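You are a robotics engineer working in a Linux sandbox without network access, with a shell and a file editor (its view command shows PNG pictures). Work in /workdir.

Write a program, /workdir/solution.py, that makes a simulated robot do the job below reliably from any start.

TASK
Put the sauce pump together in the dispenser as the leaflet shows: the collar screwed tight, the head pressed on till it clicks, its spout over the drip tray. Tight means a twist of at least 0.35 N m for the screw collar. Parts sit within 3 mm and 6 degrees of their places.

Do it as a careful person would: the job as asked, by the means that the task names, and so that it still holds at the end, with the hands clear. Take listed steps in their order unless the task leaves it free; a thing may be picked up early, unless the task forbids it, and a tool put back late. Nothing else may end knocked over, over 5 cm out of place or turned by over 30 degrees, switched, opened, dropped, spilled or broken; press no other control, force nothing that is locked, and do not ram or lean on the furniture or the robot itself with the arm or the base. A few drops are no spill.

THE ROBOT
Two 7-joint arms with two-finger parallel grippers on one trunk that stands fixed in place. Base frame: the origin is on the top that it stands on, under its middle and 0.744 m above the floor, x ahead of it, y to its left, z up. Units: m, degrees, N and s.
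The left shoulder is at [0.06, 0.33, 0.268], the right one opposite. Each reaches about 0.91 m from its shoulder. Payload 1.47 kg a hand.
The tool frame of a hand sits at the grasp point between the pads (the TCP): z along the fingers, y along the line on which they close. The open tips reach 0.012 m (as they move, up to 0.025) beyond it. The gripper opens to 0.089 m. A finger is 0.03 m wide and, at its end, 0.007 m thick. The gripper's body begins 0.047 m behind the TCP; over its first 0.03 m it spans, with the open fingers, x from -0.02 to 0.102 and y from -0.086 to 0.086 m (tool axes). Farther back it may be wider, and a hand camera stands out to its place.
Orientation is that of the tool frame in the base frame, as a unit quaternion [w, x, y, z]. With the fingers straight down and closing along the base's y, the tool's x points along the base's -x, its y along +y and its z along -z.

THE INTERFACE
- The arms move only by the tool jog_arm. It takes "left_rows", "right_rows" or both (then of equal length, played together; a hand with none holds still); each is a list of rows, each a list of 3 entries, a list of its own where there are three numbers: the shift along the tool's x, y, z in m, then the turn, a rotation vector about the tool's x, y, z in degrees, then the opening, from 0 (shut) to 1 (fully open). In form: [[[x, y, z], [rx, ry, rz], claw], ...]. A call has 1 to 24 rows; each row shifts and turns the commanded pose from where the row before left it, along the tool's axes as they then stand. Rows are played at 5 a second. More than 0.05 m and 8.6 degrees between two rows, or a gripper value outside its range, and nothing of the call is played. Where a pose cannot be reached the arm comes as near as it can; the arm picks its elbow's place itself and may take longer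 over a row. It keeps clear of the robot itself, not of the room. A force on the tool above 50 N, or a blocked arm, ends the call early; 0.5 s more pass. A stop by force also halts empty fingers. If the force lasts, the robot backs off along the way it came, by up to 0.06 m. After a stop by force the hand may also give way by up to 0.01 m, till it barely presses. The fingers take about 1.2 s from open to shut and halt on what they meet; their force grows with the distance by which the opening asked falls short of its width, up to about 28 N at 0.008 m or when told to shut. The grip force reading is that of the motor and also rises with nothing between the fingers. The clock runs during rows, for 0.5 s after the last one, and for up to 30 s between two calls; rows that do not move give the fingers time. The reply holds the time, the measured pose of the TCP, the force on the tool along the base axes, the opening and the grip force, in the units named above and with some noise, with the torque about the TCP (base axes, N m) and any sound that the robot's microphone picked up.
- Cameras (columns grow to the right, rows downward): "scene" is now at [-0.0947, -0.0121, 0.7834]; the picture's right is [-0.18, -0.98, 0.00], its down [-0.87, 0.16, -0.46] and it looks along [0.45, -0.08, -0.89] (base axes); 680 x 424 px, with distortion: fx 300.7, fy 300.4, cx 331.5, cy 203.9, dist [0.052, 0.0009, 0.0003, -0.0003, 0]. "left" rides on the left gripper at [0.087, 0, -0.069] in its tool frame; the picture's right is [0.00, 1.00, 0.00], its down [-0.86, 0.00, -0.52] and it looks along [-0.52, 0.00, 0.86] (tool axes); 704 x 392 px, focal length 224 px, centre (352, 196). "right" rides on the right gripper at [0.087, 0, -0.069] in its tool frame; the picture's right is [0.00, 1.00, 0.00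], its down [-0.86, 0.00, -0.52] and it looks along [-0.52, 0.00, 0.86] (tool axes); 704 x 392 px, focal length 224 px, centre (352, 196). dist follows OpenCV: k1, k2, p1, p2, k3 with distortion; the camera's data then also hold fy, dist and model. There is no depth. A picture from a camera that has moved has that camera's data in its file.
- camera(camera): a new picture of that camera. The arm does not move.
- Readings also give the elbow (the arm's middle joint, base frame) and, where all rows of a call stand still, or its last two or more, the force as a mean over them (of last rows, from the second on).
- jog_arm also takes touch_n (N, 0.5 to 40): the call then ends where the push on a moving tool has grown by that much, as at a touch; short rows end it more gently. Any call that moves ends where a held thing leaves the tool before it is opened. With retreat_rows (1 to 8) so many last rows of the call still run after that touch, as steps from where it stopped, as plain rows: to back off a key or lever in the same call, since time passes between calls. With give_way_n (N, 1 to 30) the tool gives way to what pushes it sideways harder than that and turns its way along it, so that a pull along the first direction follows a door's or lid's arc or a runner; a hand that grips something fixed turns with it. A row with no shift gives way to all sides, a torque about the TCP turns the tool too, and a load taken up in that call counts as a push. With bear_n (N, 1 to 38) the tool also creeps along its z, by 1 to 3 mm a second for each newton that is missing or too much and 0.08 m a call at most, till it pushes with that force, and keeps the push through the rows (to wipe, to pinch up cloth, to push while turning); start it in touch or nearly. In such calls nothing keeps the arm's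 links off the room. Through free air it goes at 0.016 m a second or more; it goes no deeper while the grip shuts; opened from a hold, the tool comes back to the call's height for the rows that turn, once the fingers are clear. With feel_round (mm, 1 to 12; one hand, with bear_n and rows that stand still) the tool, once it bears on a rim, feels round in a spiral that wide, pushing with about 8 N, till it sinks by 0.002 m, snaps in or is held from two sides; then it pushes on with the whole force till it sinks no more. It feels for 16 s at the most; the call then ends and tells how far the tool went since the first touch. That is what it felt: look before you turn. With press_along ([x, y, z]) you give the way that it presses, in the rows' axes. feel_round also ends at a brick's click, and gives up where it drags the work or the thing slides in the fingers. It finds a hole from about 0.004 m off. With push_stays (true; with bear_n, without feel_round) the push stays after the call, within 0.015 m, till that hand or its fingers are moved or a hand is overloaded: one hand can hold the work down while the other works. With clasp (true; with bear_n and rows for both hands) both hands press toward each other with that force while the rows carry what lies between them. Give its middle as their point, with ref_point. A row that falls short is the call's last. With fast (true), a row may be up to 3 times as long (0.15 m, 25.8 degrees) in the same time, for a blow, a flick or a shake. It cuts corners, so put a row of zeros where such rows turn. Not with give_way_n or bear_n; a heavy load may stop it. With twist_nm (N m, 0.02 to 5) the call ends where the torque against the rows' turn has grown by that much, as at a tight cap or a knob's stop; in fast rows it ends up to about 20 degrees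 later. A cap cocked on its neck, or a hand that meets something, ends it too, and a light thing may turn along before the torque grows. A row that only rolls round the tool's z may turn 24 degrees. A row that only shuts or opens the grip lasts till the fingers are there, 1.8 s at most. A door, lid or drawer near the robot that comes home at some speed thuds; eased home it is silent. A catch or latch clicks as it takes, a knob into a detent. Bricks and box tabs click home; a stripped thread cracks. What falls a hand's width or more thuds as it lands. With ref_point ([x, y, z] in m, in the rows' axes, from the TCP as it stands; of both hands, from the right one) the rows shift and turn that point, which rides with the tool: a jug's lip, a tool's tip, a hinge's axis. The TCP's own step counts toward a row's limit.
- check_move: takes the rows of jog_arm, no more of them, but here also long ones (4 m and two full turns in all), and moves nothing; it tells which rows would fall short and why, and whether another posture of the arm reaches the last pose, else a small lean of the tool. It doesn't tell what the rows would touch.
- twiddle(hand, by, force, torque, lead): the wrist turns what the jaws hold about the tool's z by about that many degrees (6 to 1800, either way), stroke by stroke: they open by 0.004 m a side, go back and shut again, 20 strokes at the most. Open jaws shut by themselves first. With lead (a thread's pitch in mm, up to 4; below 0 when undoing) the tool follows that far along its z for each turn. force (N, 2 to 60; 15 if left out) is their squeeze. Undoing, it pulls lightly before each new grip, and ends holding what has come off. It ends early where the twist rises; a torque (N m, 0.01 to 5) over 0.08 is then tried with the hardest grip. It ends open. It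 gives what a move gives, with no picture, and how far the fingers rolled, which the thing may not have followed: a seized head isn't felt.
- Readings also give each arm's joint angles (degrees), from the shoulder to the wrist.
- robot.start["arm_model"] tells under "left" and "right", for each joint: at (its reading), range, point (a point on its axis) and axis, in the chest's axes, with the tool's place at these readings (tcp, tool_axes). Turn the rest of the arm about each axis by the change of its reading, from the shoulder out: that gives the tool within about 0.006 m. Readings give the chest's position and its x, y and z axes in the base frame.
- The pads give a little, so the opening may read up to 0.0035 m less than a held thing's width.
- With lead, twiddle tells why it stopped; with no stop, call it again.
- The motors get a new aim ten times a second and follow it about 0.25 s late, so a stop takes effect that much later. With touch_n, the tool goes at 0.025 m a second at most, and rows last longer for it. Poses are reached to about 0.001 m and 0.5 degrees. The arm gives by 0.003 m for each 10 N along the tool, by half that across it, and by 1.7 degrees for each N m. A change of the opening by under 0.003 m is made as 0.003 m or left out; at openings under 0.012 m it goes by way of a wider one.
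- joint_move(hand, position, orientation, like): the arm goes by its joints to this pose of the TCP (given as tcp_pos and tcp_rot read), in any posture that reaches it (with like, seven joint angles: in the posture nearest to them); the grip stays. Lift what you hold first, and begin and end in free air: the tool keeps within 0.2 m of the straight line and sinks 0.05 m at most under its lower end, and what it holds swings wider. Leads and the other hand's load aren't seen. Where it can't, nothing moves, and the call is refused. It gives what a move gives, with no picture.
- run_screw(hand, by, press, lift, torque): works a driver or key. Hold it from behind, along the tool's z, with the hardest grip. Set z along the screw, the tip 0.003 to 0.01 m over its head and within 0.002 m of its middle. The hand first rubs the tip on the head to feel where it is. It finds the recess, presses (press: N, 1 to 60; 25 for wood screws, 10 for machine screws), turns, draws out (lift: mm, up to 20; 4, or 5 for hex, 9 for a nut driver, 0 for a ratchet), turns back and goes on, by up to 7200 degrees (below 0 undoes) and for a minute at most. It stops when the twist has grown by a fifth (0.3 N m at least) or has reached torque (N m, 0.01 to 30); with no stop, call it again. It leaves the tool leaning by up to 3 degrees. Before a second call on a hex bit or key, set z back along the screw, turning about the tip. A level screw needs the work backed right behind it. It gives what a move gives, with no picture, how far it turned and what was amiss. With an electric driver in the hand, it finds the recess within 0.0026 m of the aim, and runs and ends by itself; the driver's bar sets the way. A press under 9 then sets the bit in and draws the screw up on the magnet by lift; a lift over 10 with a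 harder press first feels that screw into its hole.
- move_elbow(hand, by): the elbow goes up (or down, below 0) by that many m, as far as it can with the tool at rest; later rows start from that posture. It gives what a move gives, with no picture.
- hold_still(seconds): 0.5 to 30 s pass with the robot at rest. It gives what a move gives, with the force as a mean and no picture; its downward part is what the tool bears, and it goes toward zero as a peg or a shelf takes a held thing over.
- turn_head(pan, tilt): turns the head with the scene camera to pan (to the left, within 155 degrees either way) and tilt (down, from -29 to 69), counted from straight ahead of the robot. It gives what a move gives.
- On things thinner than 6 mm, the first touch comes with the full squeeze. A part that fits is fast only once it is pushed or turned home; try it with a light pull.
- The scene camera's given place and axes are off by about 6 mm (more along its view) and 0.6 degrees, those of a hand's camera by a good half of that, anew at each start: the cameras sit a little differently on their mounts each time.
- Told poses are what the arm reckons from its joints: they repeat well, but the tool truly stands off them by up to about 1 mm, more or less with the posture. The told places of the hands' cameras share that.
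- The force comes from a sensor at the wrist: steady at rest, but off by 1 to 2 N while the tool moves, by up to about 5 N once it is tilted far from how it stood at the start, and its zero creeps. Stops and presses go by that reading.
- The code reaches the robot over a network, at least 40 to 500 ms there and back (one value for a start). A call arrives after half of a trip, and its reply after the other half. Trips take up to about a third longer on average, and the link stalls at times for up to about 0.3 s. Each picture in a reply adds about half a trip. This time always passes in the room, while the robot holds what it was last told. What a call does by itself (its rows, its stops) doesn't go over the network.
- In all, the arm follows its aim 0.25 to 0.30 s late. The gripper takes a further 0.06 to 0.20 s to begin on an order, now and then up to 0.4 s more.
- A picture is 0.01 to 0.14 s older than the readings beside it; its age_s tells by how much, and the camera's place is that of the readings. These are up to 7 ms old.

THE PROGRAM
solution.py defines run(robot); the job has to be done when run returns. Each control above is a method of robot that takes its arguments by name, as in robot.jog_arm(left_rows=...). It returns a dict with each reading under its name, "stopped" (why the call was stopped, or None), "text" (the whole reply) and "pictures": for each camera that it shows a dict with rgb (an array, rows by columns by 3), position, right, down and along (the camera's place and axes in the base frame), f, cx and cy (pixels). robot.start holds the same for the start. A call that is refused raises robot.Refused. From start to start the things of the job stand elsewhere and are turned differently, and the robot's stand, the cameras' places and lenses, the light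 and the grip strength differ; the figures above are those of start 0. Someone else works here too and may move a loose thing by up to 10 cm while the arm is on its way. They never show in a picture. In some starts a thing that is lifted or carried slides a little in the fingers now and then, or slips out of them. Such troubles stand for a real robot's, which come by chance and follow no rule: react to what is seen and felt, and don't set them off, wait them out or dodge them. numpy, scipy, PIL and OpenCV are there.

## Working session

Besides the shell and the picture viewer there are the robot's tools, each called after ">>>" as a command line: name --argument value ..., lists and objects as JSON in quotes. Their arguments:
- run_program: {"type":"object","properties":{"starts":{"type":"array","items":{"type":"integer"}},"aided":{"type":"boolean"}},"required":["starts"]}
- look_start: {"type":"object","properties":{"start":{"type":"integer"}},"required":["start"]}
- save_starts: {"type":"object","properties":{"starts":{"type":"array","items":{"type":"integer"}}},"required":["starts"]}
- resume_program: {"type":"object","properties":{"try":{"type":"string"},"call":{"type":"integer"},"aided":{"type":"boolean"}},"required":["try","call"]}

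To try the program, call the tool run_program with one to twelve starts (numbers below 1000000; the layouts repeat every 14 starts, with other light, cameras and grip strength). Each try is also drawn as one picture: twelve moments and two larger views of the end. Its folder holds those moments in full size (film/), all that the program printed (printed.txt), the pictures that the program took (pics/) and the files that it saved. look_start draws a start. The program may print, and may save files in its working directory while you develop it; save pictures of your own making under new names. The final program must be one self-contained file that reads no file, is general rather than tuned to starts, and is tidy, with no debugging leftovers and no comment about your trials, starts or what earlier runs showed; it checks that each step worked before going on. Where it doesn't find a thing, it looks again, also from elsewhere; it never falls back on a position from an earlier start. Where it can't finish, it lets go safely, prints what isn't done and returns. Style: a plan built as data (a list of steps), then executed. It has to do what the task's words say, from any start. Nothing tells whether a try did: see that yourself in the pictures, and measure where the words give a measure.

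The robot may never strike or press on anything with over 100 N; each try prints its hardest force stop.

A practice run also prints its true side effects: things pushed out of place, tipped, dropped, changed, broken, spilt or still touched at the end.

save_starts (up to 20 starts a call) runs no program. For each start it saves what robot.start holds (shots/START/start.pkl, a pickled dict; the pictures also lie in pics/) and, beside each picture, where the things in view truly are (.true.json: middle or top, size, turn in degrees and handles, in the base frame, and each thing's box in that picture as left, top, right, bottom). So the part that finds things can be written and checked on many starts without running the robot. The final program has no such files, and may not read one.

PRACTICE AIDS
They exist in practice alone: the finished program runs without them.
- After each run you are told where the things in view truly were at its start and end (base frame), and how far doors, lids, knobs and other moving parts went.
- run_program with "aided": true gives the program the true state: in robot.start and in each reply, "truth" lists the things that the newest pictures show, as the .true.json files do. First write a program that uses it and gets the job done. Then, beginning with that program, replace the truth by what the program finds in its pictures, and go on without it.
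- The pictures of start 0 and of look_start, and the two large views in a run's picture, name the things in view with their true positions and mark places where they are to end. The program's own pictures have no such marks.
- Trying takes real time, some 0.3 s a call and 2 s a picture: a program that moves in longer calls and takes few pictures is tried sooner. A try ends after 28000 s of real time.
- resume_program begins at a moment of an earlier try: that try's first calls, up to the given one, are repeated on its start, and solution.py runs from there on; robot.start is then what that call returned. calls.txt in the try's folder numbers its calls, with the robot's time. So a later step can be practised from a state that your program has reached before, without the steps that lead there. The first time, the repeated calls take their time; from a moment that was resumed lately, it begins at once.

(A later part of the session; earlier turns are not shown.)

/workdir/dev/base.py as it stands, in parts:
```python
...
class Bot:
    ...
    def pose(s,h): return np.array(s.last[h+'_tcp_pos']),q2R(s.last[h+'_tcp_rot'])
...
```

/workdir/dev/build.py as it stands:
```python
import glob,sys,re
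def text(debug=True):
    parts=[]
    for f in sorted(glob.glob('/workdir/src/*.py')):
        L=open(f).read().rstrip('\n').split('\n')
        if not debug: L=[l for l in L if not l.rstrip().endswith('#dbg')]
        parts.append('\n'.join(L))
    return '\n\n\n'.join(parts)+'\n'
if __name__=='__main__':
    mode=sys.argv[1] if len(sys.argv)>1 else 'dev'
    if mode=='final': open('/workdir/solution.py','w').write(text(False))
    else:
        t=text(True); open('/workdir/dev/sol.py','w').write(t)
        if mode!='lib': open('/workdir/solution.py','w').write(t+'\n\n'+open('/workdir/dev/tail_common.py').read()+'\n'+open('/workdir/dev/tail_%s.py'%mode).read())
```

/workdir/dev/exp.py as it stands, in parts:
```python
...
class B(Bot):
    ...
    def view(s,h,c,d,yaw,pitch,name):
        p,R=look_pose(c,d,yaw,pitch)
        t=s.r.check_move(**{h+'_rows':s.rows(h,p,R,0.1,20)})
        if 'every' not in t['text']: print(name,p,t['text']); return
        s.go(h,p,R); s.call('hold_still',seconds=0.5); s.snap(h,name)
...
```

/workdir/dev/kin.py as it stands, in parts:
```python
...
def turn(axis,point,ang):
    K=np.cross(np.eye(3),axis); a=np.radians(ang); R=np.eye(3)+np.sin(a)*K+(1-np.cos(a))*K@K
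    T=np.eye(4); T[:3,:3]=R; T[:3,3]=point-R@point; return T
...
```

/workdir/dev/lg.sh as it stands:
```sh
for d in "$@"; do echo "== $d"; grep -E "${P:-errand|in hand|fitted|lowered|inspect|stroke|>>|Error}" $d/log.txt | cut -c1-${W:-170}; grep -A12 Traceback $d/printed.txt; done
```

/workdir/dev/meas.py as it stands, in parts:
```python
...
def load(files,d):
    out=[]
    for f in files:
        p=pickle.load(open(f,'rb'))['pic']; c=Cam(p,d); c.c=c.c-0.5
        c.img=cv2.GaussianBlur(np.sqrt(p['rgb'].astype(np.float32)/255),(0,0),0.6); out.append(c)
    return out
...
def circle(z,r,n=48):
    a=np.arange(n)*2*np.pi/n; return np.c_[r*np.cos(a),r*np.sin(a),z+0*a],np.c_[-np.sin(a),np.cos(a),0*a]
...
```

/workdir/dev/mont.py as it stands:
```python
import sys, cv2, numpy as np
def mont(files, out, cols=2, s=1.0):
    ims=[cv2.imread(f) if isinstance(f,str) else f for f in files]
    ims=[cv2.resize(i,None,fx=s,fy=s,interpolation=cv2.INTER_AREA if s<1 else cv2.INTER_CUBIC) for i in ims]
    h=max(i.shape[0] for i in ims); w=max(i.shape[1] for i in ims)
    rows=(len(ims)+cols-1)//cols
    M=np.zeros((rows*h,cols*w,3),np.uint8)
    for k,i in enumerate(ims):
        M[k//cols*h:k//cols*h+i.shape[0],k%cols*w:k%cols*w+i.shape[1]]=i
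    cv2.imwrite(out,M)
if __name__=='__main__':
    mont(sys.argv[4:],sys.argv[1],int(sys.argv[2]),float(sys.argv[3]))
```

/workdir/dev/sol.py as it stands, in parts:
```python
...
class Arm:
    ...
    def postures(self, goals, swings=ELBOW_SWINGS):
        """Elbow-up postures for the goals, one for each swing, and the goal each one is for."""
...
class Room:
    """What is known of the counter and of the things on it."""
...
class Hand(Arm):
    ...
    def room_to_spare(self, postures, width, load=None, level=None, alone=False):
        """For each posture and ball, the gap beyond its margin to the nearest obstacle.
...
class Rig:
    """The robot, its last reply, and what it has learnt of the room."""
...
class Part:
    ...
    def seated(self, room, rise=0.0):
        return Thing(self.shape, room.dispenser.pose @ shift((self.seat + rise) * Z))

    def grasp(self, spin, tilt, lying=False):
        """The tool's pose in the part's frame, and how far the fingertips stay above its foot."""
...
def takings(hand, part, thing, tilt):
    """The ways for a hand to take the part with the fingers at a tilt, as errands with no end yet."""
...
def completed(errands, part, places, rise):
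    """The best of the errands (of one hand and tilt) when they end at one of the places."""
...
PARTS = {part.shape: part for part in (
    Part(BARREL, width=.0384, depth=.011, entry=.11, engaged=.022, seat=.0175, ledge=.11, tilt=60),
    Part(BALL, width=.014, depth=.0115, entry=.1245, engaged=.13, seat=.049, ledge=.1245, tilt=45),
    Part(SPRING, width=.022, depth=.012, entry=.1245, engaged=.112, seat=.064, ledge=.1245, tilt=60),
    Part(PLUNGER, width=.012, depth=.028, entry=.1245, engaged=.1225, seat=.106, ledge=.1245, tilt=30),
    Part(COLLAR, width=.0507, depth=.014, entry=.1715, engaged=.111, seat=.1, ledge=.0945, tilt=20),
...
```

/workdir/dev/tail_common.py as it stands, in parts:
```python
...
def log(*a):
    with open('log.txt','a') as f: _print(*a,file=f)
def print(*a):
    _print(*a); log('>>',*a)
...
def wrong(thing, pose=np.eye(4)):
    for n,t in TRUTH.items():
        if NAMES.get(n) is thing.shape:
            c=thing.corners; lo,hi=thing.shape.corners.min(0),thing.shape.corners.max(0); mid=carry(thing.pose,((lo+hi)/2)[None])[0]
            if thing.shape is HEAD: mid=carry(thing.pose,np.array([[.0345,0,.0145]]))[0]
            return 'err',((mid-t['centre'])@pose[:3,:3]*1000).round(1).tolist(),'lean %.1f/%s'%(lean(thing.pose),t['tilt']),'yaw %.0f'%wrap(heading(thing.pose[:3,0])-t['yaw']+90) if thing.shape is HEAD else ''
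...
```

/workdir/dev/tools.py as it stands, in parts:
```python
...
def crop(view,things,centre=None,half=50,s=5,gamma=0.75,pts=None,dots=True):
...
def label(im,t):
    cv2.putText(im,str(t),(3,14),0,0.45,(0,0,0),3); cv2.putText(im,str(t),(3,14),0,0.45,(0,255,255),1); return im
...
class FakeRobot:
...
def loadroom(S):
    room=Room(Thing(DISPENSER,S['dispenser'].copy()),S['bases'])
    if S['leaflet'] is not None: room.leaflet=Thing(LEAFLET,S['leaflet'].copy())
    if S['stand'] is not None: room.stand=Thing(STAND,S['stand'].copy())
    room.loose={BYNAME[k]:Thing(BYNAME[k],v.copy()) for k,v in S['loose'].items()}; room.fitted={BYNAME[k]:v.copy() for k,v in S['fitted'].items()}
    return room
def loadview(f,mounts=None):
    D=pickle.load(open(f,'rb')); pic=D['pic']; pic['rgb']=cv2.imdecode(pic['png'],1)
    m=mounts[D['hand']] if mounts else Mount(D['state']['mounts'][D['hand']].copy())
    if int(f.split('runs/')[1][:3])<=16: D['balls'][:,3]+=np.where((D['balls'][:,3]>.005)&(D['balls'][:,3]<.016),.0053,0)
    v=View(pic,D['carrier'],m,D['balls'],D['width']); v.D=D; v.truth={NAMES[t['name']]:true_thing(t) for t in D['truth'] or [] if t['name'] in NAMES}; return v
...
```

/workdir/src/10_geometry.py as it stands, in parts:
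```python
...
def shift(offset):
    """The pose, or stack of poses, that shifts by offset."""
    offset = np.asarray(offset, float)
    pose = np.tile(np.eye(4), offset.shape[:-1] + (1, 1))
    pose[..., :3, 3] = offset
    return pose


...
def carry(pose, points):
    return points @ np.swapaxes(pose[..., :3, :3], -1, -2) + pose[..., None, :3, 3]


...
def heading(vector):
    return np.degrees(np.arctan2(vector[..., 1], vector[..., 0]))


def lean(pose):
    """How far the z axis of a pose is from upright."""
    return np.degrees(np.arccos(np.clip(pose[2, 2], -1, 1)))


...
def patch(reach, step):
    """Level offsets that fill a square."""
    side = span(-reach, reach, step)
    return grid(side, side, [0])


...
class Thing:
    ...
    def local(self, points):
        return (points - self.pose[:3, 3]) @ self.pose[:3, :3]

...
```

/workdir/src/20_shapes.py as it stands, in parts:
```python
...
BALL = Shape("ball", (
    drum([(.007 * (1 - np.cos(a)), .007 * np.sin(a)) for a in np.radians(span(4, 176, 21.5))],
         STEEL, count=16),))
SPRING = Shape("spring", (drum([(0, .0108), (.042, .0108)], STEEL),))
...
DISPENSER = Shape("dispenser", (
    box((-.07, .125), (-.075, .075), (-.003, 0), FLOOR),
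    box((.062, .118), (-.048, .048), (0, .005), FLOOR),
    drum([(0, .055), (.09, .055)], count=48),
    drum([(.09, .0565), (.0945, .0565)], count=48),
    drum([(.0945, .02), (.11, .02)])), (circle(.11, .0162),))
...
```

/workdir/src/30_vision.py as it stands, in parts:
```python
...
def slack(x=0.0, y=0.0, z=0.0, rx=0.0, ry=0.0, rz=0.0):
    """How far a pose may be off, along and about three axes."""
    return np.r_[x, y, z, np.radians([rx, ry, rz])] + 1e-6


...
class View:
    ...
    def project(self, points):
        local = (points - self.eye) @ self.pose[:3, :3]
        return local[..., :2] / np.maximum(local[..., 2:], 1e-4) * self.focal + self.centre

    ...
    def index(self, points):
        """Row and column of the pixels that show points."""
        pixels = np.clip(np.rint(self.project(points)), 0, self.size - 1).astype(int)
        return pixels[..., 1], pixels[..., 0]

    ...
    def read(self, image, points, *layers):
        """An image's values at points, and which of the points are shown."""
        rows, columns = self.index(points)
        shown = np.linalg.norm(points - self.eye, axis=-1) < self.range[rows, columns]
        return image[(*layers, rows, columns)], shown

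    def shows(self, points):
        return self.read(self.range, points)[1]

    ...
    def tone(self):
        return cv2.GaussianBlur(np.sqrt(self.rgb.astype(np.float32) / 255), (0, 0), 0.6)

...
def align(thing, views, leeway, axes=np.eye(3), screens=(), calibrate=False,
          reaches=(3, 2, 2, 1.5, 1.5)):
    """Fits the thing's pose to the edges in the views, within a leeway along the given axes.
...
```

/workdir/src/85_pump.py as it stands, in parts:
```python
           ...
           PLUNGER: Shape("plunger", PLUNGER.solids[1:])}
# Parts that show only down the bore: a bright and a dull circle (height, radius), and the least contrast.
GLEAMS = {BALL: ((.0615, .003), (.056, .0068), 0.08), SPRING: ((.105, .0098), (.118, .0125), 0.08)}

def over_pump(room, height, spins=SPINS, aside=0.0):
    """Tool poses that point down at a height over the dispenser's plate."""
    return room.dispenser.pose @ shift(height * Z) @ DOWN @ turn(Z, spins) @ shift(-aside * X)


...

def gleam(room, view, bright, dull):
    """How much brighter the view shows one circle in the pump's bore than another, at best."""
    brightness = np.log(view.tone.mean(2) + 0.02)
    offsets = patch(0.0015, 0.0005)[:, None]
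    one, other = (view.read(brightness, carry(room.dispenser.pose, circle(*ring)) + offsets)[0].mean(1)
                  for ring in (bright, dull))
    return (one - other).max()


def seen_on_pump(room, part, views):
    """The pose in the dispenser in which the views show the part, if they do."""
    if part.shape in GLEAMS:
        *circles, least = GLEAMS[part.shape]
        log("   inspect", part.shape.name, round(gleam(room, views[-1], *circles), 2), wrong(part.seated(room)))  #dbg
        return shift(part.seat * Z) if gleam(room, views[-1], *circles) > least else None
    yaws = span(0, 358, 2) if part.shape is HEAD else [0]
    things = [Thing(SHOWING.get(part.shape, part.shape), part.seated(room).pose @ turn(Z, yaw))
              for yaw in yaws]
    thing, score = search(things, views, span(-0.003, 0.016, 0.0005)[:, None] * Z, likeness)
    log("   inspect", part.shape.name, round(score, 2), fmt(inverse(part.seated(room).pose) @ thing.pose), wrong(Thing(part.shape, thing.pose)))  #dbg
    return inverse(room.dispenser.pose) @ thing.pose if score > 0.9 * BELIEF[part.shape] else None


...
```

>>> run_program --starts '[112,113,114,115,117,118,119]' --aided true

```text
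start 112: the program ran to its end; ended at 788 s after 492 calls; force stops 0; side effects: none; picture: runs/022_start112/film.png
truly, at the start (base frame, m): pump barrel middle [0.212, 0.294, 0.049], turned 155.0 degrees; valve ball middle [0.214, -0.119, 0.01], turned 26.0 degrees; pump spring middle [0.304, -0.215, 0.017], turned -61.0 degrees; pump plunger middle [0.199, -0.37, 0.028], turned -49.0 degrees; portion ring middle [0.243, -0.406, 0.003], turned 4.0 degrees; screw collar middle [0.441, -0.43, 0.01], turned 79.0 degrees; pump head middle [0.349, -0.343, 0.01], turned 7.0 degrees; sauce pump leaflet middle [0.6, -0.043, 0.128], turned -82.0 degrees; drying stand middle [0.213, 0.149, 0.027], turned -75.0 degrees
truly, at the end (base frame, m): pump barrel middle [0.308, -0.079, 0.069], turned 125.0 degrees; pump plunger middle [0.199, -0.37, 0.028], turned -49.0 degrees; portion ring middle [0.243, -0.406, 0.003], turned 4.0 degrees; screw collar middle [0.441, -0.43, 0.01], turned 79.0 degrees; pump head middle [0.349, -0.343, 0.01], turned 7.0 degrees; sauce pump leaflet middle [0.6, -0.043, 0.128], turned -82.0 degrees; drying stand middle [0.213, 0.149, 0.027], turned -75.0 degrees
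Trying to put the spring into the barrel: the spring does not show on the pump.
Trying to put the spring into the barrel: I cannot find the spring.
Trying to put the spring into the barrel: I cannot find the spring.
Trying to put the spring into the barrel: I cannot find the spring.
Trying to put the spring into the barrel: I cannot find the spring.
Trying to put the spring into the barrel: I cannot find the spring.
Not done: put the spring into the barrel; push the plunger into the barrel; set the collar on the neck; screw the collar tight; slide the portion ring onto the stem; press the head on till it clicks; point the spout over the drip tray; take the hands clear.

start 113: the program ran to its end; ended at 1042 s after 534 calls; force stops 0; side effects: none; picture: runs/022_start113/film.png
truly, at the start (base frame, m): pump barrel middle [0.322, -0.002, 0.045], turned 49.0 degrees; valve ball middle [0.063, 0.141, -0.001], turned 152.0 degrees; pump spring middle [0.155, -0.144, 0.013], turned -136.0 degrees; pump plunger middle [0.439, -0.334, 0.024], turned -117.0 degrees; portion ring middle [0.517, -0.478, -0.001], turned -9.0 degrees; screw collar middle [0.332, -0.342, 0.006], turned -148.0 degrees; pump head middle [0.566, -0.292, 0.006], turned -7.0 degrees; sauce pump leaflet middle [0.637, -0.068, 0.124], turned -55.0 degrees; drying stand middle [0.174, 0.015, 0.023], turned -58.0 degrees
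truly, at the end (base frame, m): pump barrel middle [0.333, -0.175, 0.065], turned 21.0 degrees; pump plunger middle [0.439, -0.334, 0.024], turned -117.0 degrees; portion ring middle [0.517, -0.478, -0.001], turned -9.0 degrees; screw collar middle [0.332, -0.342, 0.006], turned -148.0 degrees; pump head middle [0.566, -0.292, 0.006], turned -7.0 degrees; drying stand middle [0.174, 0.015, 0.023], turned -58.0 degrees; sauce pump leaflet middle [0.637, -0.068, 0.124], turned -55.0 degrees
Trying to put the spring into the barrel: the spring does not show on the pump.
Trying to put the spring into the barrel: I cannot find the spring.
Trying to put the spring into the barrel: I cannot find the spring.
Trying to put the spring into the barrel: I cannot find the spring.
Trying to put the spring into the barrel: I cannot find the spring.
Trying to put the spring into the barrel: I cannot find the spring.
Not done: put the spring into the barrel; push the plunger into the barrel; set the collar on the neck; screw the collar tight; slide the portion ring onto the stem; press the head on till it clicks; point the spout over the drip tray; take the hands clear.

start 114: the program ran to its end; ended at 981 s after 541 calls; force stops 0; side effects: none; picture: runs/022_start114/film.png
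truly, at the start (base frame, m): pump barrel middle [0.097, -0.216, 0.05], turned 106.0 degrees; valve ball middle [0.347, -0.143, 0.006], turned 6.0 degrees; pump spring middle [0.482, -0.212, 0.017], turned -70.0 degrees; pump plunger middle [0.176, -0.286, 0.029], turned -111.0 degrees; portion ring middle [0.419, -0.384, 0.003], turned -172.0 degrees; screw collar middle [0.492, -0.337, 0.01], turned 30.0 degrees; pump head middle [0.555, -0.466, 0.011], turned -60.0 degrees; sauce pump leaflet middle [0.535, 0.056, 0.129], turned -53.0 degrees; drying stand middle [0.163, -0.062, 0.027], turned -46.0 degrees
truly, at the end (base frame, m): pump barrel middle [0.359, -0.213, 0.07], turned 121.0 degrees; valve ball middle [0.359, -0.213, 0.055], turned 28.0 degrees; pump spring middle [0.358, -0.213, 0.084], turned -68.0 degrees; pump plunger middle [0.176, -0.286, 0.029], turned -111.0 degrees; portion ring middle [0.419, -0.384, 0.003], turned -172.0 degrees; screw collar middle [0.492, -0.337, 0.01], turned 30.0 degrees; pump head middle [0.555, -0.466, 0.011], turned -60.0 degrees
Trying to drop the ball into the barrel: the left arm was stopped on its way: refused: it found no way there; nothing moved.
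Trying to put the spring into the barrel: the spring does not show on the pump.
Trying to put the spring into the barrel: I cannot find the spring.
Trying to put the spring into the barrel: I cannot find the spring.
Trying to put the spring into the barrel: I cannot find the spring.
Trying to put the spring into the barrel: I cannot find the spring.
Trying to put the spring into the barrel: I cannot find the spring.
Not done: put the spring into the barrel; push the plunger into the barrel; set the collar on the neck; screw the collar tight; slide the portion ring onto the stem; press the head on till it clicks; point the spout over the drip tray; take the hands clear.

start 115: the program ran to its end; ended at 931 s after 524 calls; force stops 0; side effects: none; picture: runs/022_start115/film.png
truly, at the start (base frame, m): pump barrel middle [0.252, -0.211, 0.044], turned -60.0 degrees; pump spring middle [0.551, -0.18, 0.011], turned 118.0 degrees; pump plunger middle [0.47, -0.092, 0.023], turned -166.0 degrees; portion ring middle [0.419, -0.477, -0.003], turned -17.0 degrees; screw collar middle [0.327, -0.387, 0.004], turned 115.0 degrees; pump head middle [0.652, -0.255, 0.005], turned 124.0 degrees; sauce pump leaflet middle [0.545, 0.081, 0.123], turned -41.0 degrees; drying stand middle [0.19, -0.088, 0.021], turned -37.0 degrees
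truly, at the end (base frame, m): pump barrel middle [0.406, -0.206, 0.064], turned -45.0 degrees; pump plunger middle [0.47, -0.092, 0.023], turned -166.0 degrees; portion ring middle [0.419, -0.477, -0.003], turned -17.0 degrees; screw collar middle [0.327, -0.387, 0.004], turned 115.0 degrees; pump head middle [0.652, -0.255, 0.005], turned 124.0 degrees; sauce pump leaflet middle [0.545, 0.081, 0.123], turned -41.0 degrees; drying stand middle [0.19, -0.088, 0.021], turned -37.0 degrees
Trying to put the spring into the barrel: the spring does not show on the pump.
Trying to put the spring into the barrel: I cannot find the spring.
Trying to put the spring into the barrel: I cannot find the spring.
Trying to put the spring into the barrel: I cannot find the spring.
Trying to put the spring into the barrel: I cannot find the spring.
Trying to put the spring into the barrel: I cannot find the spring.
Not done: put the spring into the barrel; push the plunger into the barrel; set the collar on the neck; screw the collar tight; slide the portion ring onto the stem; press the head on till it clicks; point the spout over the drip tray; take the hands clear.

start 117: the program ran to its end; ended at 850 s after 524 calls; force stops 0; side effects: none; picture: runs/022_start117/film.png
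truly, at the start (base frame, m): pump barrel middle [0.77, 0.054, 0.049], turned -138.0 degrees; pump spring middle [0.657, 0.1, 0.017], turned 137.0 degrees; pump plunger middle [0.317, 0.311, 0.028], turned 123.0 degrees; portion ring middle [0.371, 0.109, 0.003], turned 8.0 degrees; screw collar middle [0.429, 0.353, 0.01], turned -113.0 degrees; pump head middle [0.229, 0.135, 0.01], turned -35.0 degrees; sauce pump leaflet middle [0.505, -0.102, 0.128], turned -171.0 degrees
truly, at the end (base frame, m): pump barrel middle [0.519, 0.13, 0.069], turned 62.0 degrees; pump spring middle [0.519, 0.129, 0.084], turned 135.0 degrees; pump plunger middle [0.317, 0.311, 0.028], turned 123.0 degrees; portion ring middle [0.371, 0.109, 0.003], turned 8.0 degrees; screw collar middle [0.429, 0.353, 0.01], turned -113.0 degrees; pump head middle [0.229, 0.135, 0.01], turned -35.0 degrees; drying stand middle [0.749, 0.222, 0.027], turned -167.0 degrees; sauce pump leaflet middle [0.505, -0.102, 0.128], turned -171.0 degrees
Trying to put the spring into the barrel: the spring does not show on the pump.
Trying to put the spring into the barrel: I cannot find the spring.
Trying to put the spring into the barrel: I cannot find the spring.
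Trying to put the spring into the barrel: I cannot find the spring.
Trying to put the spring into the barrel: I cannot find the spring.
Trying to put the spring into the barrel: I cannot find the spring.
Not done: put the spring into the barrel; push the plunger into the barrel; set the collar on the neck; screw the collar tight; slide the portion ring onto the stem; press the head on till it clicks; point the spout over the drip tray; take the hands clear.

start 118: the program ran to its end; ended at 149 s after 91 calls; force stops 0; side effects: none; picture: runs/022_start118/film.png
truly, at the start (base frame, m): pump barrel middle [0.584, 0.22, 0.046], turned 135.0 degrees; valve ball middle [0.647, 0.403, 0.0], turned 126.0 degrees; pump spring middle [0.205, 0.223, 0.003], turned 53.0 degrees; pump plunger middle [0.12, 0.097, 0.025], turned -47.0 degrees; portion ring middle [0.359, 0.318, 0.0], turned -147.0 degrees; screw collar middle [0.06, -0.16, 0.007], turned 30.0 degrees; pump head middle [0.026, 0.133, 0.007], turned -106.0 degrees; sauce pump leaflet middle [0.573, -0.039, 0.125], turned -127.0 degrees; drying stand middle [0.523, 0.291, 0.024], turned -147.0 degrees
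truly, at the end (base frame, m): pump barrel middle [0.336, 0.128, 0.066], turned 110.0 degrees; valve ball middle [0.336, 0.128, 0.051], turned -14.0 degrees; pump spring middle [0.205, 0.223, 0.003], turned 53.0 degrees; pump plunger middle [0.12, 0.097, 0.025], turned -47.0 degrees; portion ring middle [0.359, 0.318, 0.0], turned -147.0 degrees; screw collar middle [0.06, -0.16, 0.007], turned 30.0 degrees; pump head middle [0.026, 0.133, 0.007], turned -106.0 degrees; sauce pump leaflet middle [0.573, -0.039, 0.125], turned -127.0 degrees; drying stand middle [0.523, 0.291, 0.024], turned -147.0 degrees
Trying to put the spring into the barrel: no hand can take the spring where it lies.
Trying to put the spring into the barrel: no hand can take the spring where it lies.
Trying to put the spring into the barrel: no hand can take the spring where it lies.
Trying to put the spring into the barrel: no hand can take the spring where it lies.
Trying to put the spring into the barrel: no hand can take the spring where it lies.
Trying to put the spring into the barrel: no hand can take the spring where it lies.
Not done: put the spring into the barrel; push the plunger into the barrel; set the collar on the neck; screw the collar tight; slide the portion ring onto the stem; press the head on till it clicks; point the spout over the drip tray; take the hands clear.

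start 119: the program ran to its end; ended at 120 s after 86 calls; force stops 0; side effects: none; picture: runs/022_start119/film.png
truly, at the start (base frame, m): pump barrel middle [0.799, 0.279, 0.048], turned -146.0 degrees; valve ball middle [0.471, 0.263, 0.001], turned -62.0 degrees; pump spring middle [0.353, 0.217, 0.005], turned 163.0 degrees; pump plunger middle [0.384, 0.238, 0.027], turned 92.0 degrees; portion ring middle [0.312, 0.284, 0.001], turned 119.0 degrees; screw collar middle [0.185, 0.148, 0.008], turned -128.0 degrees; pump head middle [0.18, -0.028, 0.009], turned -109.0 degrees; sauce pump leaflet middle [0.545, -0.144, 0.127], turned -167.0 degrees
truly, at the end (base frame, m): pump barrel middle [0.409, 0.079, 0.068], turned 59.0 degrees; valve ball middle [0.409, 0.079, 0.053], turned -41.0 degrees; pump spring middle [0.353, 0.217, 0.005], turned 163.0 degrees; pump plunger middle [0.384, 0.238, 0.027], turned 92.0 degrees; portion ring middle [0.312, 0.284, 0.001], turned 119.0 degrees; screw collar middle [0.185, 0.148, 0.008], turned -128.0 degrees; pump head middle [0.18, -0.028, 0.009], turned -109.0 degrees; drying stand middle [0.641, 0.166, 0.025], turned -168.0 degrees; sauce pump leaflet middle [0.545, -0.144, 0.127], turned -167.0 degrees
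Trying to put the spring into the barrel: no hand can take the spring where it lies.
Trying to put the spring into the barrel: no hand can take the spring where it lies.
Trying to put the spring into the barrel: no hand can take the spring where it lies.
Trying to put the spring into the barrel: no hand can take the spring where it lies.
Trying to put the spring into the barrel: no hand can take the spring where it lies.
Trying to put the spring into the barrel: no hand can take the spring where it lies.
Not done: put the spring into the barrel; push the plunger into the barrel; set the collar on the neck; screw the collar tight; slide the portion ring onto the stem; press the head on till it clicks; point the spout over the drip tray; take the hands clear.
```

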